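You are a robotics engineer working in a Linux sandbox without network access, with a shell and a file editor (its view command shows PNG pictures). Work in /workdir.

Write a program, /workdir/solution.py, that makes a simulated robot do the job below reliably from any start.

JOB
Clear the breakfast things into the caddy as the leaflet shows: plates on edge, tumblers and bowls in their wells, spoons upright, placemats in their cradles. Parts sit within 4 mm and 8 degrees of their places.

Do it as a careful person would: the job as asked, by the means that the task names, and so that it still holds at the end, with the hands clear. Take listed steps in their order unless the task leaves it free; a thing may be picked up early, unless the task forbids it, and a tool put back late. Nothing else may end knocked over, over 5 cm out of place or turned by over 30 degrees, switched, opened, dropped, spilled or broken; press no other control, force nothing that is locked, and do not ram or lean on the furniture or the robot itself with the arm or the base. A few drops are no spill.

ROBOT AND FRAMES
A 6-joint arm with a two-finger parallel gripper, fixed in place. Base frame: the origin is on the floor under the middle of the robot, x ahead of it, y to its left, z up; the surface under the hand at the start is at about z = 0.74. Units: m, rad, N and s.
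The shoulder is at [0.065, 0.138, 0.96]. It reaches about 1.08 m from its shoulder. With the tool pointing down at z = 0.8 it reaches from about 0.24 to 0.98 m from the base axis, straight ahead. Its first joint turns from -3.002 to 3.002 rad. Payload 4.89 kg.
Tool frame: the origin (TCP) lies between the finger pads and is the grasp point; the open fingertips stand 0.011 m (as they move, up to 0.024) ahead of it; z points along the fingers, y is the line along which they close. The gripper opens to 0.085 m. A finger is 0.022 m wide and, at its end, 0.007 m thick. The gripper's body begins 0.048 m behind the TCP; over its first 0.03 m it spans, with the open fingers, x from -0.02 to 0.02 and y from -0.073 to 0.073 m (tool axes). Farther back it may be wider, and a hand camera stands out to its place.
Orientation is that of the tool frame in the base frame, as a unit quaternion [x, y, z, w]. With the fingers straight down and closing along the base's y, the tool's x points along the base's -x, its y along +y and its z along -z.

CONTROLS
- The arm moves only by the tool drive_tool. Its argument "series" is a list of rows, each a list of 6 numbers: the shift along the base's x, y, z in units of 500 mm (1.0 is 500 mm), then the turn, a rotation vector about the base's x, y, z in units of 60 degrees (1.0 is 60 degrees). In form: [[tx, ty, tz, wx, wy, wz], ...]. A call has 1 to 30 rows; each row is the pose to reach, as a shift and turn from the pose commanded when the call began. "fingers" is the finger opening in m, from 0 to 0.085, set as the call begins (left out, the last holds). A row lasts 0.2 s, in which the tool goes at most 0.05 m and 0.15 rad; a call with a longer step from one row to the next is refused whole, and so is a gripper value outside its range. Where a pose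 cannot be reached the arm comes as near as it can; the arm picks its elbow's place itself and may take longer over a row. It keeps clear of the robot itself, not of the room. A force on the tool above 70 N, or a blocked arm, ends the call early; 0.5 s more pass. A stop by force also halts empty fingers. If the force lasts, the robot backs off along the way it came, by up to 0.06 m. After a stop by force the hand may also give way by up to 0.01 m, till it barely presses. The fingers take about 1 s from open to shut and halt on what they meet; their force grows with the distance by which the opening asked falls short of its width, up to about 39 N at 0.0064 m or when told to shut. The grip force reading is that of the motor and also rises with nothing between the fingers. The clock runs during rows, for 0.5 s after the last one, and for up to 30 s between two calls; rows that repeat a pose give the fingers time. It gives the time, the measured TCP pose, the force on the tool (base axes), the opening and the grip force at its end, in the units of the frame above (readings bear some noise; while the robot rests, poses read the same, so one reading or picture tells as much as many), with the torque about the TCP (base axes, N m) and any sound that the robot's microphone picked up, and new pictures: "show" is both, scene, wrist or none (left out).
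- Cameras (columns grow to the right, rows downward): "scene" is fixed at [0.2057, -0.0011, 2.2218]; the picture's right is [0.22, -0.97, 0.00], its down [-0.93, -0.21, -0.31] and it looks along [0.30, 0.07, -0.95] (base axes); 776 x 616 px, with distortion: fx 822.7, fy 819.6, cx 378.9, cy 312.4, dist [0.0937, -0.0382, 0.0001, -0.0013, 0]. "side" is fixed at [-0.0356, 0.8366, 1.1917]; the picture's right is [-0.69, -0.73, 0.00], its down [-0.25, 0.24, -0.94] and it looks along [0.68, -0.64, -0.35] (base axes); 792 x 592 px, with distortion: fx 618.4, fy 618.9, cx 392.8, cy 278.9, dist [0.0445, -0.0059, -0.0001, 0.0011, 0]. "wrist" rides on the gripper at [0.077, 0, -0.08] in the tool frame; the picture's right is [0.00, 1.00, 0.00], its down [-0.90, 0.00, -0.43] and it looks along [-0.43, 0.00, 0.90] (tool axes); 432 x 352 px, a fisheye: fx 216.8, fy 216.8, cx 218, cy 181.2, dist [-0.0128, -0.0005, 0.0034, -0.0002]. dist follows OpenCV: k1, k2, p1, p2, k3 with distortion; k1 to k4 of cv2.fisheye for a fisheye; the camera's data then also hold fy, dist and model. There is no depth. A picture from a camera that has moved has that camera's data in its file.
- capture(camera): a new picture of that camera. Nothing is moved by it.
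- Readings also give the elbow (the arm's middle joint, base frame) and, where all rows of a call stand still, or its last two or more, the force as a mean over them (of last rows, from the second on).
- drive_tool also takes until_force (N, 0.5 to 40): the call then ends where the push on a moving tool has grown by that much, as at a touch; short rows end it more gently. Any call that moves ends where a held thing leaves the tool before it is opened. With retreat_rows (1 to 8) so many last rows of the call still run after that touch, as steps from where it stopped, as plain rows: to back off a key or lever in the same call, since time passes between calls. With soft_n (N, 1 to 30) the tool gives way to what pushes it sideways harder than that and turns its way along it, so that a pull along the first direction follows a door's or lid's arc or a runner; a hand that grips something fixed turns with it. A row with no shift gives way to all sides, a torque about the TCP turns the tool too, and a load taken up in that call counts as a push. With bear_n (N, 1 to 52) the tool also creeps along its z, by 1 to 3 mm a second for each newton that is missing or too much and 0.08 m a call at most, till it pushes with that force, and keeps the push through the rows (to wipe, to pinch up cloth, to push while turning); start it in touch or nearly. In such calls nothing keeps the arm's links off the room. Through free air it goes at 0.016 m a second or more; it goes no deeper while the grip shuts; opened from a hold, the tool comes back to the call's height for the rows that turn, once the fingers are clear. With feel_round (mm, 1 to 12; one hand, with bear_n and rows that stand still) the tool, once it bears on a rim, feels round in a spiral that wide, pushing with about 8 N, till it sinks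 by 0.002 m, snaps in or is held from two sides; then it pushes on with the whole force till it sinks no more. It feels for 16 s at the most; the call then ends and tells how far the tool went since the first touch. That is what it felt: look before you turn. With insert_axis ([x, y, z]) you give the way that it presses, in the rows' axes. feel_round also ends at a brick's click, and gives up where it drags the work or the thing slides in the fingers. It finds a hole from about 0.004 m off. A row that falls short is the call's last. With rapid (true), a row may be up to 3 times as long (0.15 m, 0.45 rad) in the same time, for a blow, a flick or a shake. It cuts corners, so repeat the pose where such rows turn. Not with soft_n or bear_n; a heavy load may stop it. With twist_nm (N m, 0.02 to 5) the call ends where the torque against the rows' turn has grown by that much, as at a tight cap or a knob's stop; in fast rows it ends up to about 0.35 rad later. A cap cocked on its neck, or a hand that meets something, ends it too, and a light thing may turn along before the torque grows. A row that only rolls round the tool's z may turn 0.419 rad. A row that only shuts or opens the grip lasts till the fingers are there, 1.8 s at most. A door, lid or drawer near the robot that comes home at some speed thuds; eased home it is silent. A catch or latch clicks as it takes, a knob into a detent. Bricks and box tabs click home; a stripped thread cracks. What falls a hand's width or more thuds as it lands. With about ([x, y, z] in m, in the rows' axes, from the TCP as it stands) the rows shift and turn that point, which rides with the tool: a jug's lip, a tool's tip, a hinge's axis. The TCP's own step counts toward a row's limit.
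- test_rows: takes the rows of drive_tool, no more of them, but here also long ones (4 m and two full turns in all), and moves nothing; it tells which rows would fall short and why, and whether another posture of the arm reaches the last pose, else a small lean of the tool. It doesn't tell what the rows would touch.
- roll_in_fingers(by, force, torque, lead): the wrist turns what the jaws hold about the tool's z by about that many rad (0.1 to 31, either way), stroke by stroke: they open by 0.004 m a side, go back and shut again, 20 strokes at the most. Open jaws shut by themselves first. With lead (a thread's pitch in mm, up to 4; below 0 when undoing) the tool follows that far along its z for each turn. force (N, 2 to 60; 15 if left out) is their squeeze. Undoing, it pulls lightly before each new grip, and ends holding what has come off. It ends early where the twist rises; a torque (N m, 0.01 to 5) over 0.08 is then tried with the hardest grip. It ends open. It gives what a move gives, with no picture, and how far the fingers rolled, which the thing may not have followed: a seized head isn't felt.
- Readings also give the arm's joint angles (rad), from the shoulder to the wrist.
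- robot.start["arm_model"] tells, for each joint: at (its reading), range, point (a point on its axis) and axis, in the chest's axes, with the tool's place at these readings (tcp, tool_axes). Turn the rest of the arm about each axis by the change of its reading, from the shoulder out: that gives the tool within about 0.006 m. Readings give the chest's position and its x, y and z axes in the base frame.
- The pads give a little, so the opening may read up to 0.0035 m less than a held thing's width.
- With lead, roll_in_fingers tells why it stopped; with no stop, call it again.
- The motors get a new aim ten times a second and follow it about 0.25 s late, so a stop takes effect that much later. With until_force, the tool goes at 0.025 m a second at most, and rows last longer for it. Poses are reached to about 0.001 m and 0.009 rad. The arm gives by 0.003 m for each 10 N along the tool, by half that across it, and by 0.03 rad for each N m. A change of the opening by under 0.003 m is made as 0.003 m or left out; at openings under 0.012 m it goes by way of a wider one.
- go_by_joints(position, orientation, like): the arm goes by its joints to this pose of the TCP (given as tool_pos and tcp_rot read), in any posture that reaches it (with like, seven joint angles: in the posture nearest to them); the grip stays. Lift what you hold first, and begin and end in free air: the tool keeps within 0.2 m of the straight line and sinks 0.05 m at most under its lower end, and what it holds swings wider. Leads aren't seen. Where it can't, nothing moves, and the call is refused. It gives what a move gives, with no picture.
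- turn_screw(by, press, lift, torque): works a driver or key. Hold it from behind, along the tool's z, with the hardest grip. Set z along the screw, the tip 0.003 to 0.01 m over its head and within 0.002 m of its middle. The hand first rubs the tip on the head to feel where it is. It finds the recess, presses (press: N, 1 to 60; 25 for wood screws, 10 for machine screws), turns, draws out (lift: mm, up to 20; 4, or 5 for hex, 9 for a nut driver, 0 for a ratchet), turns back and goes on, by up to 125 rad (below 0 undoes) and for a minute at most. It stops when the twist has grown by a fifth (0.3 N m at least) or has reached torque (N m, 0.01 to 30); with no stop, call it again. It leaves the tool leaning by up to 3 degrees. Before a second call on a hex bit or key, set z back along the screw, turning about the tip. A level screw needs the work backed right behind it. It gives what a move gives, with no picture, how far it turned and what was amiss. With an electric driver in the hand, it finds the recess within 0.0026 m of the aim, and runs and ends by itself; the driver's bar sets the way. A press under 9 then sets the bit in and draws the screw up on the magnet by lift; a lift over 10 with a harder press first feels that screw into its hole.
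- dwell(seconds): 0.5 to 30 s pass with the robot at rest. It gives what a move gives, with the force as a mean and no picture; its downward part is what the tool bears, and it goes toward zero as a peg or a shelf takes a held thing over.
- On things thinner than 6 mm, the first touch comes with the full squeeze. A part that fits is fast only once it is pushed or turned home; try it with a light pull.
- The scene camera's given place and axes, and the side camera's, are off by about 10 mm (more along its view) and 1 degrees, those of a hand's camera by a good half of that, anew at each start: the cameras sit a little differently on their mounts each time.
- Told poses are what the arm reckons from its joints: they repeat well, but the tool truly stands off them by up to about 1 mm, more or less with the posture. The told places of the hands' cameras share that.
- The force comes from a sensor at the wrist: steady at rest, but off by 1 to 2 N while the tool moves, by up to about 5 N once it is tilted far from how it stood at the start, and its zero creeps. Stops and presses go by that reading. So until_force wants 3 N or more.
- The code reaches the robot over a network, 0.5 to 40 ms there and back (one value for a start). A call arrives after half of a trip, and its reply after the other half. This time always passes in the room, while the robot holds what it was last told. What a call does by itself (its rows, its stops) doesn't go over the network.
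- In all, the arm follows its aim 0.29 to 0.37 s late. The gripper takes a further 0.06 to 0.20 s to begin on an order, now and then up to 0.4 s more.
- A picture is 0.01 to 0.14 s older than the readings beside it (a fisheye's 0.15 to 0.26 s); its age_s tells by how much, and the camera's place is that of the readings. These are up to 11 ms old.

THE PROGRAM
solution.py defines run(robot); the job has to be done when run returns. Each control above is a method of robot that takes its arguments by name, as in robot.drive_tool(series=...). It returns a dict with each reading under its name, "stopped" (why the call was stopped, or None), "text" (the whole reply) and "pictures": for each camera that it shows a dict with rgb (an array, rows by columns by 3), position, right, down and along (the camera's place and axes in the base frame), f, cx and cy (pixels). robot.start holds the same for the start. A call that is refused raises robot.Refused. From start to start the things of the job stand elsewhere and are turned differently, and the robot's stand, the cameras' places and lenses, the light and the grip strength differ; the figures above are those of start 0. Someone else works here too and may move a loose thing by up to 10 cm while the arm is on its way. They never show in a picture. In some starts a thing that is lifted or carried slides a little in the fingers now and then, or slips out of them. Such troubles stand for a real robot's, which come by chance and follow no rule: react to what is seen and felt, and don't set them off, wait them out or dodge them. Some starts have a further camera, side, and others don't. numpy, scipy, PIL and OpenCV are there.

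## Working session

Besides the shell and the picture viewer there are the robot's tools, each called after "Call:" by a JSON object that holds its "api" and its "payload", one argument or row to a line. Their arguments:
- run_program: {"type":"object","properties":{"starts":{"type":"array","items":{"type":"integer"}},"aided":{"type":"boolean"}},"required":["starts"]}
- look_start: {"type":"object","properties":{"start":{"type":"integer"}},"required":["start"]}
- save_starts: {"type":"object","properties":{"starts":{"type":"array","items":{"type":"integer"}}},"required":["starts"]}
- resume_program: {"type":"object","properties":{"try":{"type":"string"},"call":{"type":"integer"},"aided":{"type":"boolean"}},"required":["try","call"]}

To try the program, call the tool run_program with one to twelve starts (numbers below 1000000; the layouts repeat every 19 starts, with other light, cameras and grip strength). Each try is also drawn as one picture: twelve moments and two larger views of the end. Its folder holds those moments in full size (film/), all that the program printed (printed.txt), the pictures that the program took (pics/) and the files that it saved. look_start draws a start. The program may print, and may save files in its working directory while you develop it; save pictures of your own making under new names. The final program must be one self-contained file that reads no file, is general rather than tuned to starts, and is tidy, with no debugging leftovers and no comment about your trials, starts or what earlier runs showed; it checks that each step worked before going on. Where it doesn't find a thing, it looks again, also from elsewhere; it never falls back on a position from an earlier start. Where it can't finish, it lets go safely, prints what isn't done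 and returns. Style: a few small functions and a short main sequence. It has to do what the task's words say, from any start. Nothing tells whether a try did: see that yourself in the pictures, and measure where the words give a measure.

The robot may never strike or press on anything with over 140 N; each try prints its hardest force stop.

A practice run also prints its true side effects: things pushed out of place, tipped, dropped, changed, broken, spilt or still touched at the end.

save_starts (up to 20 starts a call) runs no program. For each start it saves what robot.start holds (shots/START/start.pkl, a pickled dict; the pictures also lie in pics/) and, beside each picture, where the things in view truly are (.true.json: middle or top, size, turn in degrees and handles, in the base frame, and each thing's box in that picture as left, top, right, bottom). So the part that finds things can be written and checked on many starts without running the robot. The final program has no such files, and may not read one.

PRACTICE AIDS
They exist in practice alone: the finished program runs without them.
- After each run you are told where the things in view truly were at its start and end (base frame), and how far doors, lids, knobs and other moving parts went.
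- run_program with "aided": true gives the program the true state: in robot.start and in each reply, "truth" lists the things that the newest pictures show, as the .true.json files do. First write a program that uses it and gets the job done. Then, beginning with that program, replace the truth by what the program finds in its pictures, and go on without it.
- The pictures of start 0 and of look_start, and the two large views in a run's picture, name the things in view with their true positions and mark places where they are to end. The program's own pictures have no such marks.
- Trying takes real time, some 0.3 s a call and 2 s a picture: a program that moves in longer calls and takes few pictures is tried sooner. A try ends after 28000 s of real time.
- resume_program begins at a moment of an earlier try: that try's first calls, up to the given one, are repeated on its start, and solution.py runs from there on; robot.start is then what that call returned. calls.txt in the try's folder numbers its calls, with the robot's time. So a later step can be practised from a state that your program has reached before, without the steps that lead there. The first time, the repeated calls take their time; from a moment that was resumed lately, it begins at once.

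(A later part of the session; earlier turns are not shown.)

Call:
{"api": "run_program", "payload": {
  "starts": [79,89,74,76,80,84],
  "aided": true
}}

```text
start 79: the program ran to its end; ended at 639 s after 275 calls; force stops 0; side effects: none; picture: runs/020_start79/film.png
truly, at the start (base frame, m): clearing caddy middle [0.723, 0.024, 0.784], turned -91.0 degrees; breakfast plate middle [0.657, 0.325, 0.75], turned -83.0 degrees; steel curry bowl middle [0.825, 0.315, 0.759], turned -34.0 degrees; steel tumbler middle [0.916, 0.191, 0.782], turned -162.0 degrees; breakfast spoon middle [1.023, 0.259, 0.746], turned 105.0 degrees; rolled placemat middle [0.805, 0.513, 0.757], turned -6.0 degrees; breakfast plate middle [0.675, -0.285, 0.75], turned -20.0 degrees; steel curry bowl middle [0.839, -0.214, 0.759], turned -86.0 degrees; steel tumbler middle [0.841, -0.371, 0.782], turned -104.0 degrees; breakfast spoon middle [0.933, -0.259, 0.746], turned -110.0 degrees; rolled placemat middle [0.755, -0.482, 0.757], turned 14.0 degrees
truly, at the end (base frame, m): clearing caddy middle [0.723, 0.024, 0.784], turned -91.0 degrees; breakfast plate middle [0.834, 0.107, 0.841], turned -99.0 degrees; steel curry bowl middle [0.739, -0.034, 0.771], turned -36.0 degrees; steel tumbler middle [0.818, -0.035, 0.794], turned 153.0 degrees; breakfast spoon middle [0.734, 0.148, 0.824], turned 7.0 degrees; rolled placemat middle [0.618, 0.026, 0.769], turned -91.0 degrees; breakfast plate middle [0.802, 0.107, 0.841], turned 85.0 degrees; steel curry bowl middle [0.738, -0.113, 0.771], turned -101.0 degrees; steel tumbler middle [0.816, -0.113, 0.794], turned -106.0 degrees; breakfast spoon middle [0.731, 0.069, 0.824], turned 6.0 degrees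; rolled placemat middle [0.671, 0.025, 0.769], turned 89.0 degrees; leaflet middle [1.103, -0.152, 0.873], turned -85.0 degrees
{}

start 89: the program ran to its end; ended at 926 s after 377 calls; force stops 0; side effects: none; picture: runs/020_start89/film.png
truly, at the start (base frame, m): clearing caddy middle [0.758, 0.07, 0.784], turned -90.0 degrees; breakfast plate middle [0.681, 0.365, 0.75], turned -5.0 degrees; steel curry bowl middle [0.958, 0.169, 0.759], turned 167.0 degrees; steel tumbler middle [0.838, 0.352, 0.782], turned -114.0 degrees; breakfast spoon middle [0.95, 0.364, 0.746], turned 123.0 degrees; rolled placemat middle [0.831, 0.529, 0.757], turned 12.0 degrees; breakfast plate middle [0.675, -0.235, 0.75], turned -20.0 degrees; steel curry bowl middle [0.841, -0.213, 0.759], turned -91.0 degrees; steel tumbler middle [0.846, -0.325, 0.782], turned -91.0 degrees; breakfast spoon middle [0.949, -0.204, 0.746], turned -84.0 degrees; rolled placemat middle [0.769, -0.406, 0.757], turned -2.0 degrees
truly, at the end (base frame, m): clearing caddy middle [0.758, 0.07, 0.784], turned -90.0 degrees; breakfast plate middle [0.868, 0.156, 0.841], turned -93.0 degrees; steel curry bowl middle [0.773, 0.013, 0.771], turned -170.0 degrees; steel tumbler middle [0.853, 0.012, 0.794], turned -102.0 degrees; breakfast spoon middle [0.765, 0.194, 0.824], turned 9.0 degrees; rolled placemat middle [0.654, 0.07, 0.769], turned 90.0 degrees; breakfast plate middle [0.836, 0.156, 0.841], turned -89.0 degrees; steel curry bowl middle [0.775, -0.067, 0.771], turned -93.0 degrees; steel tumbler middle [0.85, -0.064, 0.794], turned -94.0 degrees; breakfast spoon middle [0.765, 0.115, 0.824], turned 4.0 degrees; rolled placemat middle [0.706, 0.07, 0.769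], turned 90.0 degrees; leaflet middle [1.1, -0.105, 0.873], turned -93.0 degrees
{'Looking again: the fingers did not get hold of the bowl': 1, 'Looking again: the fingers did not get hold of the plate': 1, 'Looking again: the placemat did not go in': 1}

start 74: the program ran to its end; ended at 638 s after 272 calls; force stops 0; side effects: none; picture: runs/020_start74/film.png
truly, at the start (base frame, m): clearing caddy middle [0.626, 0.039, 0.784], turned -169.0 degrees; breakfast plate middle [0.51, 0.325, 0.75], turned -92.0 degrees; steel curry bowl middle [0.681, 0.32, 0.759], turned -85.0 degrees; steel tumbler middle [0.572, 0.549, 0.782], turned 22.0 degrees; breakfast spoon middle [0.826, 0.298, 0.746], turned 62.0 degrees; rolled placemat middle [0.575, 0.462, 0.757], turned 0.0 degrees; breakfast plate middle [0.524, -0.302, 0.75], turned -90.0 degrees; steel curry bowl middle [0.689, -0.204, 0.759], turned -91.0 degrees; steel tumbler middle [0.673, -0.349, 0.782], turned -58.0 degrees; breakfast spoon middle [0.801, -0.312, 0.746], turned -89.0 degrees; rolled placemat middle [0.591, -0.458, 0.757], turned -10.0 degrees; leaflet middle [0.945, -0.053, 0.873], turned -88.0 degrees
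truly, at the end (base frame, m): clearing caddy middle [0.626, 0.039, 0.784], turned -169.0 degrees; breakfast plate middle [0.73, -0.053, 0.841], turned -157.0 degrees; steel curry bowl middle [0.572, 0.012, 0.771], turned -93.0 degrees; steel tumbler middle [0.585, -0.064, 0.794], turned 20.0 degrees; breakfast spoon middle [0.748, 0.055, 0.824], turned -70.0 degrees; rolled placemat middle [0.607, 0.143, 0.769], turned 11.0 degrees; breakfast plate middle [0.722, -0.022, 0.841], turned 9.0 degrees; steel curry bowl middle [0.495, -0.003, 0.771], turned -93.0 degrees; steel tumbler middle [0.509, -0.078, 0.794], turned -65.0 degrees; breakfast spoon middle [0.67, 0.041, 0.824], turned -71.0 degrees; rolled placemat middle [0.618, 0.092, 0.769], turned 11.0 degrees; leaflet middle [0.945, -0.053, 0.873], turned -88.0 degrees
{}

start 76: the program ran to its end; ended at 619 s after 266 calls; force stops 0; side effects: none; picture: runs/020_start76/film.png
truly, at the start (base frame, m): clearing caddy middle [0.636, 0.168, 0.784], turned 175.0 degrees; breakfast plate middle [0.582, 0.428, 0.75], turned -86.0 degrees; steel curry bowl middle [0.924, 0.411, 0.759], turned 92.0 degrees; steel tumbler middle [0.727, 0.485, 0.782], turned -95.0 degrees; breakfast spoon middle [0.838, 0.447, 0.746], turned 76.0 degrees; rolled placemat middle [0.709, 0.597, 0.757], turned -6.0 degrees; breakfast plate middle [0.551, -0.155, 0.75], turned -119.0 degrees; steel curry bowl middle [0.734, -0.141, 0.759], turned -106.0 degrees; steel tumbler middle [0.816, -0.04, 0.782], turned -40.0 degrees; breakfast spoon middle [0.836, -0.219, 0.746], turned -101.0 degrees; rolled placemat middle [0.628, -0.357, 0.757], turned 10.0 degrees
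truly, at the end (base frame, m): clearing caddy middle [0.637, 0.168, 0.784], turned 175.0 degrees; breakfast plate middle [0.715, 0.084, 0.841], turned -177.0 degrees; steel curry bowl middle [0.577, 0.159, 0.771], turned 39.0 degrees; steel tumbler middle [0.493, 0.086, 0.794], turned -103.0 degrees; breakfast spoon middle [0.68, 0.157, 0.824], turned 84.0 degrees; rolled placemat middle [0.642, 0.221, 0.769], turned -5.0 degrees; breakfast plate middle [0.712, 0.052, 0.841], turned -162.0 degrees; steel curry bowl middle [0.5, 0.164, 0.771], turned -109.0 degrees; steel tumbler middle [0.57, 0.08, 0.794], turned -47.0 degrees; breakfast spoon middle [0.76, 0.152, 0.824], turned -86.0 degrees; rolled placemat middle [0.647, 0.273, 0.769], turned -5.0 degrees; leaflet middle [0.998, 0.002, 0.873], turned -85.0 degrees
{}

start 80: the program ran to its end; ended at 616 s after 259 calls; force stops 0; side effects: none; picture: runs/020_start80/film.png
truly, at the start (base frame, m): clearing caddy middle [0.71, 0.182, 0.784], turned -90.0 degrees; breakfast plate middle [0.636, 0.469, 0.75], turned -89.0 degrees; steel curry bowl middle [0.95, 0.258, 0.759], turned 8.0 degrees; steel tumbler middle [0.607, 0.711, 0.782], turned 129.0 degrees; breakfast spoon middle [0.955, 0.448, 0.746], turned 71.0 degrees; rolled placemat middle [0.648, 0.622, 0.757], turned 1.0 degrees; breakfast plate middle [0.625, -0.135, 0.75], turned -20.0 degrees; steel curry bowl middle [0.795, -0.088, 0.759], turned -88.0 degrees; steel tumbler middle [0.784, -0.199, 0.782], turned -95.0 degrees; breakfast spoon middle [0.881, -0.133, 0.746], turned -92.0 degrees; rolled placemat middle [0.708, -0.312, 0.757], turned 4.0 degrees
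truly, at the end (base frame, m): clearing caddy middle [0.71, 0.182, 0.784], turned -90.0 degrees; breakfast plate middle [0.819, 0.27, 0.841], turned -88.0 degrees; steel curry bowl middle [0.727, 0.124, 0.771], turned -21.0 degrees; steel tumbler middle [0.804, 0.125, 0.794], turned 128.0 degrees; breakfast spoon middle [0.716, 0.306, 0.824], turned 10.0 degrees; rolled placemat middle [0.606, 0.181, 0.769], turned 90.0 degrees; breakfast plate middle [0.787, 0.266, 0.841], turned 87.0 degrees; steel curry bowl middle [0.728, 0.046, 0.771], turned -87.0 degrees; steel tumbler middle [0.806, 0.046, 0.794], turned -99.0 degrees; breakfast spoon middle [0.718, 0.226, 0.824], turned 7.0 degrees; rolled placemat middle [0.658, 0.182, 0.77], turned 90.0 degrees; leaflet middle [1.057, -0.067, 0.873], turned -86.0 degrees
{}

start 84: the program ran to its end; ended at 681 s after 289 calls; force stops 0; side effects: none; picture: runs/020_start84/film.png
truly, at the start (base frame, m): clearing caddy middle [0.559, -0.029, 0.784], turned 15.0 degrees; breakfast plate middle [0.453, 0.27, 0.75], turned -95.0 degrees; steel curry bowl middle [0.609, 0.277, 0.759], turned -80.0 degrees; steel tumbler middle [0.85, 0.142, 0.782], turned 164.0 degrees; breakfast spoon middle [0.733, 0.297, 0.746], turned 71.0 degrees; rolled placemat middle [0.596, 0.412, 0.757], turned 1.0 degrees; breakfast plate middle [0.475, -0.335, 0.75], turned -20.0 degrees; steel curry bowl middle [0.642, -0.3, 0.759], turned -92.0 degrees; steel tumbler middle [0.498, -0.584, 0.782], turned 147.0 degrees; breakfast spoon middle [0.73, -0.325, 0.746], turned -80.0 degrees; rolled placemat middle [0.515, -0.486, 0.757], turned 1.0 degrees
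truly, at the end (base frame, m): clearing caddy middle [0.559, -0.029, 0.784], turned 14.0 degrees; breakfast plate middle [0.458, 0.025, 0.841], turned -161.0 degrees; steel curry bowl middle [0.686, 0.019, 0.771], turned -82.0 degrees; steel tumbler middle [0.668, 0.095, 0.794], turned 164.0 degrees; breakfast spoon middle [0.514, -0.033, 0.825], turned 104.0 degrees; rolled placemat middle [0.572, -0.08, 0.769], turned 15.0 degrees; breakfast plate middle [0.449, 0.055, 0.841], turned 15.0 degrees; steel curry bowl middle [0.611, 0.001, 0.771], turned -91.0 degrees; steel tumbler middle [0.591, 0.077, 0.794], turned 151.0 degrees; breakfast spoon middle [0.436, -0.053, 0.824], turned 109.0 degrees; rolled placemat middle [0.587, -0.132, 0.769], turned 15.0 degrees; leaflet middle [0.891, -0.156, 0.873], turned -93.0 degrees
{'Looking again: the placemat has been moved': 1}
```

```bash
cd /workdir; ls; cat dev/build.sh; wc -l dev/p*.py; cat dev/p0_geom.py dev/p1_kin.py
```

```text
dev
old
pics
runs
shots
solution.py
start0
v
#!/bin/bash
cd /workdir/dev; cat p0_geom.py p1_kin.py p2_shapes.py p3_vision.py p4_hand.py p5_plan.py p6_job.py $@ > ../solution.py; python3 -c "import ast;ast.parse(open('../solution.py').read())"
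   47 dev/p0_geom.py
   66 dev/p1_kin.py
  146 dev/p2_shapes.py
  169 dev/p3_vision.py
  145 dev/p4_hand.py
  137 dev/p5_plan.py
  355 dev/p6_job.py
   21 dev/pl.py
 1086 total
from functools import cache
from itertools import islice, product

import cv2
import numpy as np
from scipy.spatial.transform import Rotation

TABLE = 0.74
X, Y, Z = np.eye(3)
DEG = np.pi / 180


# ---------------------------------------------------------------- poses (4 x 4 matrices)

def shift(x=0.0, y=0.0, z=0.0):
    pose = np.eye(4)
    pose[:3, 3] = x, y, z
    return pose


def turn(vector):
    pose = np.eye(4)
    pose[:3, :3] = Rotation.from_rotvec(vector).as_matrix()
    return pose


def apply(pose, points):
    return np.asarray(points) @ pose[:3, :3].T + pose[:3, 3]


def rotvec(pose):
    return Rotation.from_matrix(pose[:3, :3]).as_rotvec()


def nudge(pose, six):
    """The pose, shifted and turned in its own axes."""
    return pose @ shift(*six[:3]) @ turn(six[3:6])


def unit(vectors):
    return vectors / (np.linalg.norm(vectors, axis=-1, keepdims=True) + 1e-12)


inv, norm = np.linalg.inv, np.linalg.norm
DOWN = turn(Y * np.pi)


# ---------------------------------------------------------------- the arm's build

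SHOULDER = np.array([0.06, 0.0, 0.96])
UPPER_ARM, FOREARM, SIDE_STEP, WRIST_LINK, TOOL_LENGTH = 0.4246, 0.392, 0.134, 0.1, 0.242


def posture(tool):
    """For a tool pose: the angles (base, pitch, bend, roll) that orient it, the places of the
    arm's last housings, and how much reach is to spare (below zero: out of reach)."""
    wrist = tool[:3, 3] - TOOL_LENGTH * tool[:3, 2]
    x, y, _ = wrist - SHOULDER
    base = np.arctan2(y, x) - np.arcsin(SIDE_STEP / max(np.hypot(x, y), SIDE_STEP))
    local = turn(-Z * base) @ tool @ DOWN
    pitch, bend, roll = Rotation.from_matrix(local[:3, :3]).as_euler("YXZ")
    side = turn(Z * base)[:3, 1]
    link = (turn(Z * base) @ turn(Y * pitch))[:3, 0]
    forearm_end = wrist - WRIST_LINK * link - SIDE_STEP * side
    stretch = norm(forearm_end - SHOULDER)
    spare = min(UPPER_ARM + FOREARM - 0.012 - stretch, stretch - 0.17,
                0.3 * (2.95 - abs(roll)), 0.3 * (1.36 - bend), 1.2 + bend, 0.3 * (1.75 - abs(pitch)))
    aim = (forearm_end - SHOULDER) / stretch
    lift = np.arccos(np.clip((UPPER_ARM ** 2 + stretch ** 2 - FOREARM ** 2) / (2 * UPPER_ARM * stretch), -1, 1))
    elbow = SHOULDER + UPPER_ARM * (aim * np.cos(lift) + np.cross(aim, side) * np.sin(lift))
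    housings = [wrist, wrist - WRIST_LINK * link, *np.linspace(forearm_end, elbow, 5)[:3]]
    return np.array([base, pitch, bend, roll]), housings, spare


def fingertips(opening):
    """How far the fingertips stand ahead of the TCP."""
    return np.sqrt(0.05715 ** 2 - (opening / 2 - 0.0052) ** 2) - 0.0325


def balls(tool, opening):
    """Balls (x, y, z, radius) that cover the fingers, the hand, its camera and the forearm."""
    tip, pad = fingertips(opening), opening / 2
    hand = [(0, 0, z, 0.045) for z in (-0.095, -0.13, -0.165)] + [(0.085, 0, -0.088, 0.026), (-0.04, 0, -0.1, 0.025)]
    for s in (-1, 1):
        hand += [(x, s * (pad + 0.002), tip - back, 0.005) for x in (-0.006, 0.006) for back in (0.005, 0.015)]
        hand += [(0, s * (pad + 0.004), tip - 0.028, 0.012), (0, s * (pad + 0.014), tip - 0.046, 0.017),
                 (0, s * (0.047 + 0.17 * pad), -0.045 - 0.5 * pad, 0.019), (0, s * (0.025 + 0.6 * pad), -0.035, 0.019)]
    hand = np.array(hand)
    return np.vstack([np.c_[apply(tool, hand[:, :3]), hand[:, 3]], np.c_[posture(tool)[1], np.full(5, 0.065)]])


def clearance(covers, things):
    """The least gap from a set of balls (or from each of many sets) to the things and the table.
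    The fingers' small balls may go right down to the table."""
    middles, radii = covers[..., :3], covers[..., 3]
    gaps = middles[..., 2] - TABLE
    gaps = np.where((radii > 0) & (radii < 0.018), radii + 20 * (gaps - radii + 0.0025), gaps)
    for thing in things:
        near = norm(middles - thing.pose[:3, 3], axis=-1) < SPAN[thing.kind] + radii + 0.03
        if near.any():
            gaps[near] = np.minimum(gaps[near], distance([thing], middles[near]))
    return (gaps - radii).min(-1)


def merit(tool, opening, things):
    """How good a tool pose is; below zero it is out of reach or touches something."""
    angles, _, spare = posture(tool)
    if spare < 0:
        return spare - 1
    gap = clearance(balls(tool, opening), things)
    return gap - 0.001 if gap < 0.001 else min(gap, 0.02) + 0.15 * min(spare, 0.04) + 0.0004 * (np.pi - abs(angles[3]))
```

```bash
cd /workdir; cat dev/p2_shapes.py dev/p3_vision.py
```

```text
# ---------------------------------------------------------------- the things' shapes
# A thing's origin is its middle and its z axis is its long or round axis. The caddy's origin is on
# the table, with x to the right and y to the back as in the leaflet's view from above.
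# An outline is a table of rows: point, outward normal, tint. The tint weighs the logarithms
# of red, green and blue so that their sum is higher inside the outline than outside.

STEEL, RED, WOOD = np.array([-0.7, 0, 1.0]), np.array([1.0, -1, 0]), np.array([0, 1.3, -0.3])
CANE, PAPER = np.array([1.5, 0, -0.5]), np.array([0, 0, 1.0])
LYING = turn(Y * 90 * DEG)


def line(start, end, normal, tint, step=0.005):
    count = max(2, int(norm(np.subtract(end, start)) / step))
    points = np.linspace(start, end, 2 * count + 1)[1::2]
    return np.hstack([points, np.tile([*normal, *tint], (count, 1))])


def oblong(x0, x1, y0, y1, z, tint, step=0.005):
    corners = [(x0, y0, z), (x1, y0, z), (x1, y1, z), (x0, y1, z), (x0, y0, z)]
    return np.vstack([line(a, b, n, tint, step) for a, b, n in zip(corners, corners[1:], (-Y, X, Y, -X))])


def oval(x, y, z, radii, tint, count=48):
    angles = np.arange(count) * 2 * np.pi / count
    rays, radii = np.c_[np.cos(angles), np.sin(angles), 0 * angles], np.r_[radii * np.ones(2), 1]
    return np.hstack([rays * radii + (x, y, z), unit(rays / radii), np.tile(tint, (count, 1))])


def turned(spin, *parts):
    """The parts of an outline, joined and turned."""
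    rows = np.vstack(parts)
    return np.hstack([apply(spin, rows[:, :3]), apply(spin, rows[:, 3:6]), rows[:, 6:]])


def toppled(half, foot, mouth):
    """The outline of a cup on its side, from half its height and its two radii: the two sides,
    the rim, and the upper half of the foot, whose underside only mirrors the table."""
    sides = [line((0, foot * s, -half), (0, (mouth - 0.0015) * s, half), Y * s, STEEL, 0.004) for s in (-1, 1)]
    base, rim = oval(0, 0, -half, foot, STEEL, 32)[10:23], oval(0, 0, half, mouth, STEEL, 48)
    base[:, 3:6], rim[:, 3:6] = unit(0.2 * base[:, 3:6] - Z), unit(rim[:, 3:6] + Z)
    return np.vstack([*sides, base, rim])


def block(x0, x1, y0, y1, z0, z1, rounding=0.0):
    """A solid: middle, half sizes, and the radius of its corners round z."""
    return [(x0 + x1) / 2, (y0 + y1) / 2, (z0 + z1) / 2, (x1 - x0) / 2, (y1 - y0) / 2, (z1 - z0) / 2, rounding]


def drum(radius, z0, z1):
    return block(-radius, radius, -radius, radius, z0, z1, radius)


WELLS_X, HOLES_X, HOLES_Y = (0.0575, 0.1363), (-0.1245, -0.0445), 0.0071
CADDY_BLOCKS = [(-0.18, 0.18, -0.132, 0.132, 0, 0.01), (0.015, 0.1792, -0.0256, 0.1305, 0, 0.034),
                (-0.15, -0.02, -0.0096, 0.0244, 0, 0.05), (-0.1565, -0.1455, -0.131, -0.028, 0, 0.034),
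                (0.1458, 0.1568, -0.131, -0.028, 0, 0.034)]
CADDY_BLOCKS += [(x - 0.0097, x + 0.0097, *ys, 0, 0.03) for x in (-0.1, 0.1003)
                 for ys in ((-0.1312, -0.1256), (-0.0857, -0.0739), (-0.0337, -0.028))]
RACK = (-0.18, 0.01, 0.0545, 0.126, 0, 0.088)

OUTLINES = {
    "caddy": np.vstack([oblong(*b[:4], b[5], WOOD) for b in CADDY_BLOCKS]
                       + [oval(x, y, 0.034, r, -WOOD) for x in WELLS_X for y, r in ((0.094, 0.0261), (0.016, 0.0342))]
                       + [oval(x, HOLES_Y, 0.05, 0.0074, -WOOD, 16) for x in HOLES_X]),
    "leaflet": np.vstack([line((-0.21, -0.095, 0), (0.21, -0.095, 0), -Y, PAPER, 0.01)]
                         + [line((0.21 * s, 0.6 * z - 0.11, z), (0.21 * s, 0.6 * z - 0.08, z), X * s, PAPER, 0.003)
                            for s in (-1, 1) for z in (0.02, 0.05, 0.085)]),
    "plate": oval(0, 0, 0.0095, 0.09, STEEL, 96),
    "racked": np.vstack([np.roll(oval(0, 0, 0.0095, 0.09, STEEL, 96), 5, 0)[:59],  # rim, and back edge of the wall
                         [[*row[:3], *-unit(row[3:6] + 2.5 * Z), *STEEL] for row in oval(0, 0, -0.01, 0.082, STEEL, 96)[8:41]]]),
    "tumbler": oval(0, 0, 0.042, 0.029, STEEL),
    "bowl": oval(0, 0, 0.0185, 0.037, STEEL),
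    "spoon": turned(inv(LYING), oblong(-0.0725, 0.0115, -0.006, 0.006, 0, RED, 0.002),
                    oval(0.0515, 0, 0, (0.021, 0.0135), STEEL, 32)),
    "placemat": turned(inv(LYING), *[line((-0.125, 0.0175 * s, 0), (0.125, 0.0175 * s, 0), Y * s, CANE) for s in (-1, 1)],
                       *[line((x * s, -0.007, 0.017), (x * s, 0.007, 0.017), X * s * side, -STEEL, 0.0015)
                         for s in (-1, 1) for x, side in ((0.0045, -1), (0.128, 1))]),
    "toppled tumbler": toppled(0.042, 0.0218, 0.029),
    "toppled bowl": toppled(0.0185, 0.025, 0.037),
}
CUPS = ("tumbler", "bowl")
SLENDER = ("spoon", "placemat", "toppled tumbler", "toppled bowl")
SOLIDS = {
    "caddy": [block(*b) for b in CADDY_BLOCKS + [RACK]],
    "leaflet": [block(-0.215, 0.215, -0.1 + 0.6 * z, 0.1, z, z + 0.03) for z in np.arange(0, 0.26, 0.03)],
    "plate": [drum(0.09, -0.01, 0.01)],
    "tumbler": [drum(0.029, -0.0425, 0.0425)],
    "bowl": [drum(0.037, -0.019, 0.019)],
    "spoon": [drum(0.006, -0.0725, 0.03), block(-0.004, 0.004, -0.0135, 0.0135, 0.03, 0.0725)],
    "placemat": [drum(0.0175, -0.14, 0.14)],
}
RESTING = {"caddy": shift(), "leaflet": shift(), "plate": shift(z=0.01), "tumbler": shift(z=0.0425),
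           "bowl": shift(z=0.019), "spoon": shift(z=0.006) @ LYING, "placemat": shift(z=0.0175) @ LYING,
           "toppled tumbler": shift(z=0.0265) @ turn(Y * 86.5 * DEG), "toppled bowl": shift(z=0.03) @ turn(Y * 73 * DEG)}


class Thing:
    def __init__(self, kind, pose):
        self.kind, self.pose = kind, pose

    @property
    def aspect(self):
        """The name of the outline that it shows."""
        if self.kind == "plate" and self.pose[2, 1] > 0.98 and self.pose[2, 3] < TABLE + 0.12:
            return "racked"
        return f"toppled {self.kind}" if self.kind in CUPS and self.pose[2, 2] < 0.6 else self.kind

    @property
    def resting(self):
        """Whether it lies squarely on the table."""
        rest = shift(z=TABLE) @ RESTING.get(self.aspect, shift())
        return abs(self.pose[2, 3] - rest[2, 3]) < 0.003 and abs(np.arccos(0.9999 * self.pose[2, 2]) - np.arccos(rest[2, 2])) < 0.04

    def core(self):
        """Points along its axis, well inside it."""
        length = max(abs(solid[2]) + solid[5] for solid in SOLIDS[self.kind]) - 0.005
        return apply(self.pose, np.linspace(-length * Z, length * Z, 15))

    def surface(self):
        """Points that span its solids."""
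        points = []
        for *middle, x, y, z, rounding in SOLIDS[self.kind]:
            ring = oval(0, 0, 0, x, Z, 4 + int(200 * x)) if rounding else oblong(-x, x, -y, y, 0, Z, 0.015)
            points += [ring[:, :3] + middle + Z * level for level in np.linspace(-z, z, 2 + int(z / 0.015))]
        return apply(self.pose, np.vstack(points))


SPAN = {kind: norm(Thing(kind, shift()).surface(), axis=1).max() for kind in SOLIDS}


def distance(things, points):
    """How far each point is from the nearest of these things (below zero: inside one)."""
    nearest = np.full(points.shape[:-1], np.inf)
    for thing in things:
        local = np.moveaxis(apply(inv(thing.pose), points), -1, 0)
        for *middle, x, y, z, rounding in SOLIDS[thing.kind]:
            a, b, up = (np.abs(p - m) - half for p, m, half in zip(local, middle, (x - rounding, y - rounding, z)))
            nearest = np.minimum(nearest, corner(corner(a, b) - rounding, up))
    return nearest


def corner(a, b):
    """The signed distance from the quarter plane where a and b are both below zero."""
    return np.sqrt(np.maximum(a, 0) ** 2 + np.maximum(b, 0) ** 2) + np.minimum(np.maximum(a, b), 0)


# ---------------------------------------------------------------- seeing

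class View:
    """A picture of the hand camera. `mount` corrects the camera's told place."""

    def __init__(self, picture, opening, mount):
        self.lens, self.opening, self.mount = picture, opening, mount
        self.told = shift(*picture["position"])
        self.told[:3, :3] = np.column_stack([picture["right"], picture["down"], picture["along"]])
        self.rgb = cv2.GaussianBlur(picture["rgb"].astype(np.float32), (0, 0), 0.6) + 8

    @property
    def camera(self):
        return nudge(self.told, self.mount)

    def project(self, points):
        lens, local = self.lens, apply(inv(self.camera), points)
        angle = np.arctan2(norm(local[..., :2], axis=-1), local[..., 2])[..., None]
        angle = angle * np.polyval([*lens["dist"][::-1], 1], np.minimum(angle, 1.3) ** 2)
        return unit(local[..., :2]) * angle * (lens["f"], lens["fy"]) + (lens["cx"], lens["cy"])

    def shows(self, pixels):
        """Which pixels lie in the picture and off the gripper."""
        across, row = np.abs(pixels[..., 0] - self.lens["cx"]), pixels[..., 1]
        aside = across - 930 * self.opening
        gripper = (aside > -6) & (row > 203 + 130 * self.opening + 0.5 * np.maximum(aside - 25, 0))
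        inside = (across < 208) & (np.hypot(across, row - self.lens["cy"]) < 215) & (row > 4) & (row < 325)
        return inside & ~gripper

    def colours(self, pixels):
        pixels = pixels.astype(np.float32)
        return cv2.remap(self.rgb, pixels[..., 0], pixels[..., 1], cv2.INTER_CUBIC, borderMode=cv2.BORDER_REPLICATE)


def slopes(views, grid, tint):
    """The direction in which the tint rises, on a level grid of points, averaged over the views."""
    total, weights = 0, 1e-6
    for view in views:
        pixels, ray = view.project(grid), view.camera[:3, 3] - grid
        weight = (view.shows(pixels) * unit(ray)[..., 2] / (ray ** 2).sum(-1)).clip(0)[..., None]
        level = cv2.GaussianBlur(np.log(np.maximum(view.colours(pixels), 4)) @ tint, (0, 0), 1.0)
        slope = np.dstack(np.gradient(level))
        slope = np.dstack([slope, -(slope * ray[..., :2]).sum(-1) / np.maximum(ray[..., 2], 0.01)])
        total = total + weight * slope / np.maximum(norm(slope, axis=-1, keepdims=True), 0.07)
        weights = weights + weight
    return (total / weights).astype(np.float32)


def search(views, outline, middle, reach, spins, cell):
    """The poses within reach (along x, y, z) of `middle` in which the outline matches the views
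    best, with their scores."""
    border = int(norm(outline[:, :3], axis=1).max() / cell) + 2
    xs, ys, levels = (np.arange(-int(r / cell), int(r / cell) + 1) for r in reach)
    wide = [np.arange(cells[0] - border, cells[-1] + border + 1) for cells in (xs, ys)]
    grid = middle + cell * np.stack(np.meshgrid(*wide, [0], indexing="ij"), -1)[:, :, 0]
    layer = cache(lambda level, *tint: slopes(views, grid + cell * level * Z, np.array(tint)))
    best, which = np.zeros((len(xs), len(ys))), np.zeros((len(xs), len(ys), 2), int)
    for number, spin in enumerate(spins):
        rows = turned(spin, outline).astype(np.float32)
        cells = (np.round(rows[:, :3] / cell).astype(int) + (border, border, 0)).tolist()
        for level in levels:
            score = -sum(layer(level + k, *row[6:])[i:i + len(xs), j:j + len(ys)] @ row[3:6]
                         for (i, j, k), row in zip(cells, rows)) / len(rows)
            which[score > best], best = (number, level), np.maximum(best, score)
    peaks = map(tuple, np.argwhere((best == cv2.dilate(best, np.ones((9, 9), np.uint8))) & (best > 0)))
    return [(best[i, j], shift(*middle + cell * np.array([xs[i], ys[j], which[i, j, 1]])) @ spins[which[i, j, 0]])
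            for i, j in sorted(peaks, key=lambda at: -best[at])[:10]]


def silhouette(aspect, eye):
    """The outline as it is seen from the eye (in the thing's axes), and its direction at each point."""
    outline = OUTLINES[aspect].copy()
    if aspect not in SLENDER:
        return outline, np.cross(Z, outline[:, 3:6])
    outline[:, 1] *= 1 + 0.5 * np.minimum(outline[:, 1] ** 2 / (eye[:2] @ eye[:2]), 0.25)
    outline = turned(turn(Z * np.arctan2(-eye[1], -eye[0])), outline)
    directions = np.cross(unit(eye * (1, 1, 0)), outline[:, 3:6])
    if not aspect.startswith("toppled"):
        return outline, directions
    ends, facing = outline[:, 5] != 0, (eye - outline[:, :3]) * outline[:, 3:6]
    directions[ends] = np.cross(Z, outline[ends, 3:6])
    hidden = (outline[:, 5] > 0) & (facing[:, :2].sum(1) * facing[:, 2] > 0)  # the rim, inside the silhouette
    return outline[~hidden], directions[~hidden]


def edges(view, thing, reach, screens):
    """Looks across the thing's outline for its edges. Gives their points (in its own axes), the
    pixels found, the normals there, weights, and how many of the points were in sight."""
    outline, directions = silhouette(thing.aspect, apply(inv(thing.pose), view.camera[:3, 3]))
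    points, normals = apply(thing.pose, outline[:, :3]), outline[:, 3:6] @ thing.pose[:3, :3].T
    pixels = view.project(points)
    along = unit(view.project(apply(thing.pose, outline[:, :3] + 1e-4 * directions)) - pixels)
    across = along[:, ::-1] * (1, -1)
    across *= np.sign(((view.project(points + 1e-4 * normals) - pixels) * across).sum(1))[:, None]
    sight = points[:, None] + unit(view.camera[:3, 3] - points)[:, None] * np.arange(0.004, 0.16, 0.006)[:, None]
    visible = view.shows(pixels) & (distance(screens, sight).min(1) > -0.001)
    steps = np.arange(-reach - 1, reach + 1.01, 0.25)
    colours = np.mean([view.colours((pixels + k * along)[:, None] + steps[:, None] * across[:, None])
                       for k in (-1.5, 0, 1.5)], 0)
    level = (colours / colours.mean(1, keepdims=True) * outline[:, None, 6:]).sum(-1)
    drop, steps = level[:, :-6] - level[:, 6:], steps[4:-4]
    before, here, after = drop[:, :-2], drop[:, 1:-1], drop[:, 2:]
    strength = here * ((here >= before) & (here > after)) * np.exp(-0.5 * (steps / reach) ** 2)
    at = np.arange(len(points)), strength.argmax(1)
    offset = steps[at[1]] + 0.125 * (before - after)[at] / np.minimum((before - 2 * here + after)[at], -1e-6)
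    good = visible & (strength[at] > 0.06)
    found = pixels + offset[:, None] * across
    return outline[good, :3], found[good], across[good], np.minimum(strength[at][good] / 0.25, 1), visible.sum()


def fit(views, thing, leeway, screens=(), frame=None, reaches=(6, 4, 2.5, 2)):
    """Draws the thing's outline onto the edges in the views. `leeway` is how far it may plausibly
    shift and turn, in the frame (the base's axes at its middle, if none is given); six further
    numbers let the camera's mount be fitted too. Gives the fitted thing, with `share` (how much of
    its visible outline matches) and `sight` (how many whole outlines' worth was visible)."""
    frame = shift(*thing.pose[:3, 3]) if frame is None else frame
    mount, leeway = views[0].mount, np.array(leeway) + 1e-9
    x = np.r_[np.zeros(6), mount][:len(leeway)] / leeway

    def moved(x):
        mount[:len(x) - 6] = (x * leeway)[6:]
        return Thing(thing.kind, nudge(frame, x * leeway) @ inv(frame) @ thing.pose)

    def misses(x):
        pose = moved(x).pose
        return np.concatenate([((view.project(apply(pose, points)) - pixels) * normals).sum(1)
                               for view, (points, pixels, normals, *_) in zip(views, found)])

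    for reach in reaches:
        found = [edges(view, moved(x), reach, screens) for view in views]
        weights = np.concatenate([f[3] for f in found])
        for _ in range(3):
            miss = misses(x)
            slope = np.array([misses(x + step) - miss for step in 1e-3 * np.eye(len(x))]) / 1e-3
            trust = slope * weights ** 2 / (1 + (miss / (reach / 4)) ** 2)
            x = x - np.linalg.solve(trust @ slope.T + np.eye(len(x)), trust @ miss + x)
    fitted, whole = moved(x), len(OUTLINES[thing.aspect])
    fitted.sight = sum(f[-1] for f in found) / whole
    fitted.share = weights[np.abs(misses(x)) < 1.6].sum() / whole / max(fitted.sight, 0.25)
    return fitted


FLAT, ASKEW = (0.01, 0.01, 0, 0, 0, 0.1), (0.01, 0.01, 0.01, 0.1, 0.1, 0.1)
YAWS = {"caddy": range(0, 360, 3), "leaflet": range(-130, -49, 3), "spoon": range(0, 360, 5),
        "placemat": range(0, 180, 3), "toppled tumbler": range(0, 360, 10), "toppled bowl": range(0, 360, 10)}
TILTS = {"plate": range(0, 91, 10), "tumbler": range(0, 46, 15), "bowl": range(0, 46, 15), "spoon": range(30, 151, 12),
         "placemat": range(69, 91, 7), "toppled tumbler": range(60, 106, 15), "toppled bowl": range(60, 91, 15)}


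def sparse(aspect, count):
    return OUTLINES[aspect][::max(1, len(OUTLINES[aspect]) // count)]


def search_table(views, aspect):
    """Poses in which a thing may rest on the table."""
    rest = shift(0.75, 0.05, TABLE) @ RESTING[aspect]
    spins = [turn(Z * yaw * DEG) @ turn(rotvec(rest)) for yaw in YAWS.get(aspect, [0])]
    large = aspect in ("caddy", "leaflet")
    return search(views, sparse(aspect, 160 if large else 40), rest[:3, 3], (0.48, 0.8, 0), spins, 0.004 if large else 0.003)


def search_askew(views, aspect, near):
    """Poses in which a thing may lie near a point, tilted or on top of something."""
    step = 8 if aspect in ("spoon", "placemat") else 12
    spins = [turn(Z * yaw * DEG) @ turn(Y * tilt * DEG) for tilt in TILTS[aspect]
             for yaw in np.linspace(0, 360, 1 + int(360 / step * np.sin(tilt * DEG)), endpoint=False)]
    return search(views, sparse(aspect, 36 if aspect.startswith("toppled") else 24), np.r_[near[:2], TABLE + 0.06], (0.17, 0.17, 0.05), spins, 0.004)
```

```bash
cd /workdir; cat dev/p4_hand.py dev/p5_plan.py
```

```text
# ---------------------------------------------------------------- moving

class Setback(Exception):
    """A step did not work."""


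def backed(tool, by=0.07):
    return tool @ shift(z=-by)


def between(start, end, shares, pivot=np.eye(4), delay=0.0):
    """Poses on the way from start to end. The pivot (tool axes) goes straight, the turn about the
    vertical goes the way round that the wrist allows, and the tilting waits for `delay` of the way."""
    swing = (posture(end)[0] - posture(start)[0])[[0, 3]].sum()
    tilt = rotvec(turn(-Z * swing) @ end @ inv(start))
    a, b = start @ pivot, end @ pivot
    facing = shift(*-a[:3, 3]) @ a @ inv(pivot)
    return [shift(*(a + t * (b - a))[:3, 3]) @ turn(Z * swing * t) @ turn(tilt * max(t - delay, 0) / (1 - delay)) @ facing
            for t in shares]


def within_reach(tool):
    """The pose, drawn in toward the shoulder if it lies too far out."""
    inward = unit((SHOULDER - tool[:3, 3]) * (1, 1, 0))
    nearer = (shift(*inward * d) @ tool for d in np.arange(0, 0.2, 0.01))
    return next((pose for pose in nearer if posture(pose)[2] > -0.002), tool)


def raised(path, start, end, cover, things):
    """The path, with each pose raised as far as it takes to pass the things. Gives the rises too."""
    covers, steps = np.array([cover(pose) for pose in path]), np.arange(len(path))
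    at_start, at_end = (max(clearance(cover(pose), things), 0.002) for pose in (start, end))
    wanted = np.minimum(np.minimum(at_start + 0.005 * steps, at_end + 0.005 * steps[::-1]), 0.02) - 0.001
    rises = np.full(len(path), 0.315)
    for step in 0.16 / 2 ** np.arange(6):
        rises -= step * (clearance(covers + np.multiply.outer(rises - step, [0, 0, 1, 0])[:, None], things) > wanted)
    rises[[0, -1]] = np.maximum(rises[[0, -1]], [(start - path[0])[2, 3], (end - path[-1])[2, 3]])
    rises = (rises - 0.02 * np.maximum(np.abs(steps[:, None] - steps) - 1, 0)).max(1)
    return [within_reach(shift(z=rise) @ pose) for rise, pose in zip(rises, path)], rises


def route(start, end, opening, things, load, area):
    """A way from start to above end that keeps the arm and its load clear of the things. The empty
    hand flies high. A load stays low, level and among the things, where a fall does it no harm."""
    pivot, cargo = (np.eye(4), np.zeros((0, 3))) if load is None else (load.pose, load.surface())
    if load and load.kind in ("tumbler", "placemat"):  # held so deep that it may sink in the grip and stay
        things = [Thing(thing.kind, shift(z=0.01) @ thing.pose) for thing in things]
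    shares, (a, b) = np.linspace(0, 1, 25), ((pose @ pivot)[:3, 3] for pose in (start, end))
    heights = a[2] + shares * (b - a)[2]
    sink = np.minimum(heights - TABLE - 0.13, 0) if load is None else heights - heights.min()
    bends = product((0, -0.05, 0.05, -0.11, 0.11, -0.18, 0.18), (0, -0.05, 0.05), (0.6, 0)) if load else product((0, -0.11, 0.11), [0], [0])

    def cover(tool):
        return np.vstack([balls(tool, opening), np.c_[apply(tool, cargo), np.full(len(cargo), -0.01)]])

    ways = []
    for bow, wave, delay in bends:
        aside = np.outer(bow * np.sin(np.pi * shares) + wave * np.sin(2 * np.pi * shares), unit(np.cross(Z, b - a)))
        path = [within_reach(shift(*step) @ pose)
                for step, pose in zip(aside - np.outer(sink, Z), between(start, end, shares, pivot, delay))]
        path, rises = raised(path, start, end, cover, things)
        if min(posture(pose)[2] for pose in path) > -0.015:
            track = np.array([(pose @ pivot)[:3, 3] for pose in path])
            astray = np.array([max(0.03 - cv2.pointPolygonTest(area, (x, y), True), 0) for x, y, _ in track])
            ways.append((norm(np.diff(track, axis=0), axis=1) @ (0.02 + rises + astray)[1:], path))
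    return min(ways, key=lambda way: way[0])[1] if ways else None


def footprint(things):
    """The part of the table that the things show to be there."""
    return cv2.convexHull(np.vstack([thing.surface()[:, :2] for thing in things]).astype(np.float32))


class Hand:
    def __init__(self, robot):
        self.robot, self.mount, self.area = robot, np.zeros(6), np.zeros((1, 2), np.float32)
        self.note(robot.start)

    def note(self, reply):
        self.pose = shift(*reply["tool_pos"]) @ turn(Rotation.from_quat(reply["tcp_rot"]).as_rotvec())
        self.opening, self.stopped = reply["width"], reply["stopped"]

    def drive(self, poses, **options):
        rows = [[*(pose - self.pose)[:3, 3] / 0.5, *rotvec(pose @ inv(self.pose)) / (60 * DEG)] for pose in poses]
        try:
            self.note(self.robot.drive_tool(series=rows, **options))
        except self.robot.Refused as refusal:
            raise Setback(str(refusal)) from refusal

    def follow(self, path, pace, **options):
        """Goes through the poses, at most `pace` metres a row, until something stops it."""
        path = [self.pose] + path
        turns = [rotvec(b @ inv(a)) for a, b in zip(path, path[1:])]
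        lengths = [max(norm((b - a)[:3, 3]), 0.3 * norm(w)) + 1e-9 for a, b, w in zip(path, path[1:], turns)]
        marks = np.r_[0, np.cumsum(lengths)]
        count = int(marks[-1] / pace) + 1
        poses = []
        for where in np.interp(np.arange(1, count + 1) / count, marks / marks[-1], np.arange(len(path))):
            i = min(int(where), len(turns) - 1)
            poses.append(turn(turns[i] * (where - i)) @ path[i])
            poses[-1][:3, 3] = (path[i] + (where - i) * (path[i + 1] - path[i]))[:3, 3]
        for first in range(0, count, 29):
            stretch = poses[first:first + 29]
            self.drive(stretch + stretch[-1:], **options)
            if not self.stopped and norm((self.pose - stretch[-1])[:3, 3]) > 0.015:
                self.stopped = "the arm fell short"
            if self.stopped:
                break

    def move(self, *path, pace=0.01):
        self.follow(list(path), pace)
        if self.stopped:
            raise Setback(self.stopped)

    def feel(self, goal, force=5.0, pace=0.004):
        """Creeps toward the goal until something pushes back. Returns how far short it ended."""
        self.follow([goal], pace, until_force=force)
        return norm((self.pose - goal)[:3, 3])

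    def travel(self, goal, things, load=None):
        """Goes round and over the things to the goal, feeling its way for the last of the descent."""
        path = route(self.pose, goal, self.opening, things, load, self.area)
        if path is None:
            raise Setback("no clear way for the arm")
        self.move(*path, pace=0.02 if load else 0.035)
        if norm((path[-1] - goal)[:3, 3]) > 0.001 and self.feel(goal, 8) > 0.005:
            raise Setback("something is in the way")

    def fingers(self, opening):
        self.drive([self.pose] * 4, fingers=opening)

    def look(self):
        return View(self.robot.capture(camera="wrist")["pictures"]["wrist"], self.opening, self.mount)

    def tour(self, poses, things):
        """Takes a picture from each of the poses that it can get to."""
        self.fingers(0.085)
        views = []
        for pose in map(within_reach, poses):
            if merit(pose, 0.085, things) > 0 and route(self.pose, pose, 0.085, things, None, self.area):
                self.travel(pose, things)
                views.append(self.look())
        return views


# ---------------------------------------------------------------- places and grips

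ORDER = ("plate", "tumbler", "bowl", "spoon", "placemat")
FLOOR = 0.0118
PLACES = {  # in the caddy's axes, in the order of filling
    "plate": [shift(-0.085, y, FLOOR + 0.09) @ turn(X * 90 * DEG) for y in (0.1062, 0.0743)],
    "tumbler": [shift(x, 0.094, FLOOR + 0.0425) for x in WELLS_X],
    "bowl": [shift(x, 0.016, FLOOR + 0.019) for x in WELLS_X],
    "spoon": [shift(x, HOLES_Y, FLOOR + 0.0725) for x in HOLES_X],
    "placemat": [shift(0, y, FLOOR + 0.0175) @ LYING for y in (-0.0538, -0.1057)],
}
PLATE_LEAN = shift(z=-0.0027) @ turn(-X * 3 * DEG)  # how a plate settles against the back of its slot
HOVER = {"plate": 0.09, "tumbler": 0.036, "bowl": 0.036, "spoon": 0.052, "placemat": 0.04}
WIDTH = {"plate": 0.003, "tumbler": 0.057, "bowl": 0.073, "spoon": 0.012, "placemat": 0.035}
WIDE = {"plate": 0.016, "tumbler": 0.078, "bowl": 0.085, "spoon": 0.022, "placemat": 0.055}
NARROW = {"plate": 0.014, "tumbler": 0.068, "bowl": 0.083, "spoon": 0.02, "placemat": 0.043}


def spins(axis, degrees):
    return [turn(axis * d * DEG) for d in degrees]


FLIPS, ROUND = spins(Z, (0, 180)), spins(Z, range(0, 360, 15))
TAKE_SPINS = {"plate": ROUND, "tumbler": ROUND, "bowl": ROUND, "spoon": [shift()], "placemat": spins(X, (0, 180))}
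PUT_SPINS = {**TAKE_SPINS, "plate": [shift()], "spoon": ROUND}


def slanted(lean, roll=0):
    return DOWN @ turn(X * roll * DEG) @ turn(Y * lean * DEG)


def grips(kind):
    """The tool poses, in a thing's own axes, in which it may be stowed, each with its drawback."""
    tip = fingertips(WIDTH[kind])
    if kind == "plate":  # pinched by its flared wall
        wall = shift(0, 0.0888, 0.01) @ turn(-X * 22 * DEG) @ DOWN @ shift(z=0.014 - tip)
        return [(wall @ flip, 0) for flip in FLIPS]
    if kind == "tumbler":
        return [(shift(z=0.0325) @ slanted(-lean), lean) for lean in (0, 15, 30)]
    if kind == "bowl":
        return [(shift(z=0.019 - 0.0002 * lean) @ slanted(-lean) @ shift(z=0.013 - tip - 0.0004 * lean), 2 * lean)
                for lean in (0, 12, 24)]
    if kind == "spoon":  # slanted, so that the handle stands out toward the camera
        return [(inv(LYING) @ shift(-0.004, 0, -0.005) @ slanted(40) @ shift(0.011, 0, -tip), 0)]
    return [(inv(LYING) @ shift(0.02) @ slanted(-lean) @ shift(z=0.011 - tip), lean) for lean in (0, 15, 30)]


def sideways(kind, lean, down=0.0):
    """A grip just below a cup's rim, or farther down, for a cup that has toppled."""
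    return shift(z=(0.024 if kind == "tumbler" else 0.016) - down) @ slanted(lean)


def fetching_grips(kind):
    """Grips in which a thing that lies awkwardly can be fetched, to be laid ready on the table."""
    if kind in CUPS:
        downs = (0, 0.02) if kind == "tumbler" else (0,)
        return grips(kind) + [(sideways(kind, lean * s, down), lean + 2000 * down)
                              for lean, s, down in product(range(45, 121, 15), (-1, 1), downs)]
    if kind != "spoon":
        return [(grip @ flip, drawback) for grip, drawback in grips(kind) for flip in FLIPS]
    holds, tips = [], [(x, y, fingertips(0.02)) for x in (-0.011, 0.011) for y in (-0.017, 0.017)]
    slants = [*product((0, -20, 20, -40, 40, -52, 52), (0, -10, 10)), *product((0, -20, 20), (-16, 16, -22, 22))]
    for (lean, roll), flip in product(slants, FLIPS):
        tool = slanted(lean, roll) @ shift(0.011 * np.clip(lean / 30, -1, 1), 0, -fingertips(0.02)) @ flip
        tool = backed(tool, (-0.0055 - apply(tool, tips)[:, 2].min()) / -tool[2, 2])
        holds.append((inv(LYING) @ shift(-0.006) @ tool, abs(lean) / 2 + roll ** 2 / 4))
    return holds


def approaches(kind, fetching):
    """How the hand may be turned about a thing that it takes: the turn, the opening, the drawback."""
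    ways = [(spin, opening[kind], drawback) for spin in TAKE_SPINS[kind] for opening, drawback in ((WIDE, 0), (NARROW, 50))]
    if kind == "spoon" and fetching:  # closing fingers swing it into line
        ways += [(shift(z=-0.006) @ turn(X * skew * DEG) @ shift(z=0.006), 0.02 + 0.0005 * abs(skew), 4 * abs(skew))
                 for skew in (-25, -15, 15, 25)]
    return ways


def access(tool, opening, things):
    """How good a tool pose is, together with the straight approach to it."""
    return min(merit(backed(tool, by), opening, things) for by in (0, 0.02, 0.045, 0.07))


def alike(a, b):
    """Whether two tool poses make much the same grasp."""
    return norm((a - b)[:3, 3]) < 0.02 and a[:3, 2] @ b[:3, 2] > 0.985 and abs(a[:3, 1] @ b[:3, 1]) > 0.9


def takes(thing, grip, others, fetching, failed=()):
    """The ways to get the thing into the grip: how easy it is, the hand's turn about it, the opening."""
    ways = [(access(thing.pose @ spin @ grip, opening, others), drawback, spin, opening)
            for spin, opening, drawback in approaches(thing.kind, fetching)
            if not any(alike(thing.pose @ spin @ grip, pose) for pose in failed)]
    return [(room - 0.0002 * drawback, spin, opening) for room, drawback, spin, opening in ways if room > 0]


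def ease(thing, others):
    """How easily the thing can be fetched from among the others."""
    return max((take[0] - 0.0002 * drawback for grip, drawback in fetching_grips(thing.kind)
                for take in takes(thing, grip, others, True)), default=-1)


def choose(thing, goals, others, failed, fetching=False):
    """The best way to take the thing and set it down: the hand's turn about it, the opening, the
    grip and one of the goals. Grasps like the failed ones are left out. None if there is no way."""
    kind, options = thing.kind, []
    for grip, drawback in fetching_grips(kind) if fetching else grips(kind):
        ways = takes(thing, grip, others, fetching, failed)
        for goal in goals if ways else []:
            put = min(merit(shift(z=up) @ backed(goal @ grip, by), NARROW[kind], others)
                      for up, by in ((0.005, 0), (0, 0.03), (HOVER[kind], 0)))
            options += [(put + take - 0.0002 * drawback - 0.003 * norm(rotvec(goal @ inv(thing.pose @ spin))),
                         spin, opening, grip, goal) for take, spin, opening in ways if put > 0]
    return max(options, key=lambda option: option[0])[1:] if options else None


def free_spots(thing, aspect, area, now, later):
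    """Poses on the table, the nearest first, that are free now and from which it is easily taken later."""
    kind = thing.kind
    grip = grips(kind)[0][0] if aspect == kind else sideways(kind, -45)
    middles = [middle for middle in product(np.arange(0.3, 1, 0.03), np.arange(-0.6, 0.7, 0.03))
               if cv2.pointPolygonTest(area, middle, True) > 0.06]
    for middle, spin in product(sorted(middles, key=lambda middle: norm(middle - thing.pose[:2, 3])), ROUND):
        pose = shift(*middle, TABLE) @ spin @ RESTING[aspect]
        if distance(now, Thing(kind, pose).surface()).min() > 0.015 and access(pose @ grip, WIDE[kind], later) > 0.02:
            yield pose


def fetching_plan(thing, area, now, later, failed):
    """A way to lay a thing that lies awkwardly ready on the table. A toppled cup that can't be
    stood up at once is laid down where it can be. None if there is no way."""
    for aspect in [thing.kind] + [thing.aspect] * thing.aspect.startswith("toppled"):
        spots = free_spots(thing, aspect, area, now, later)
        for count in (30, 90, 270):
            if plan := choose(thing, list(islice(spots, count)), now, failed, fetching=True):
                return plan
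    return None
```

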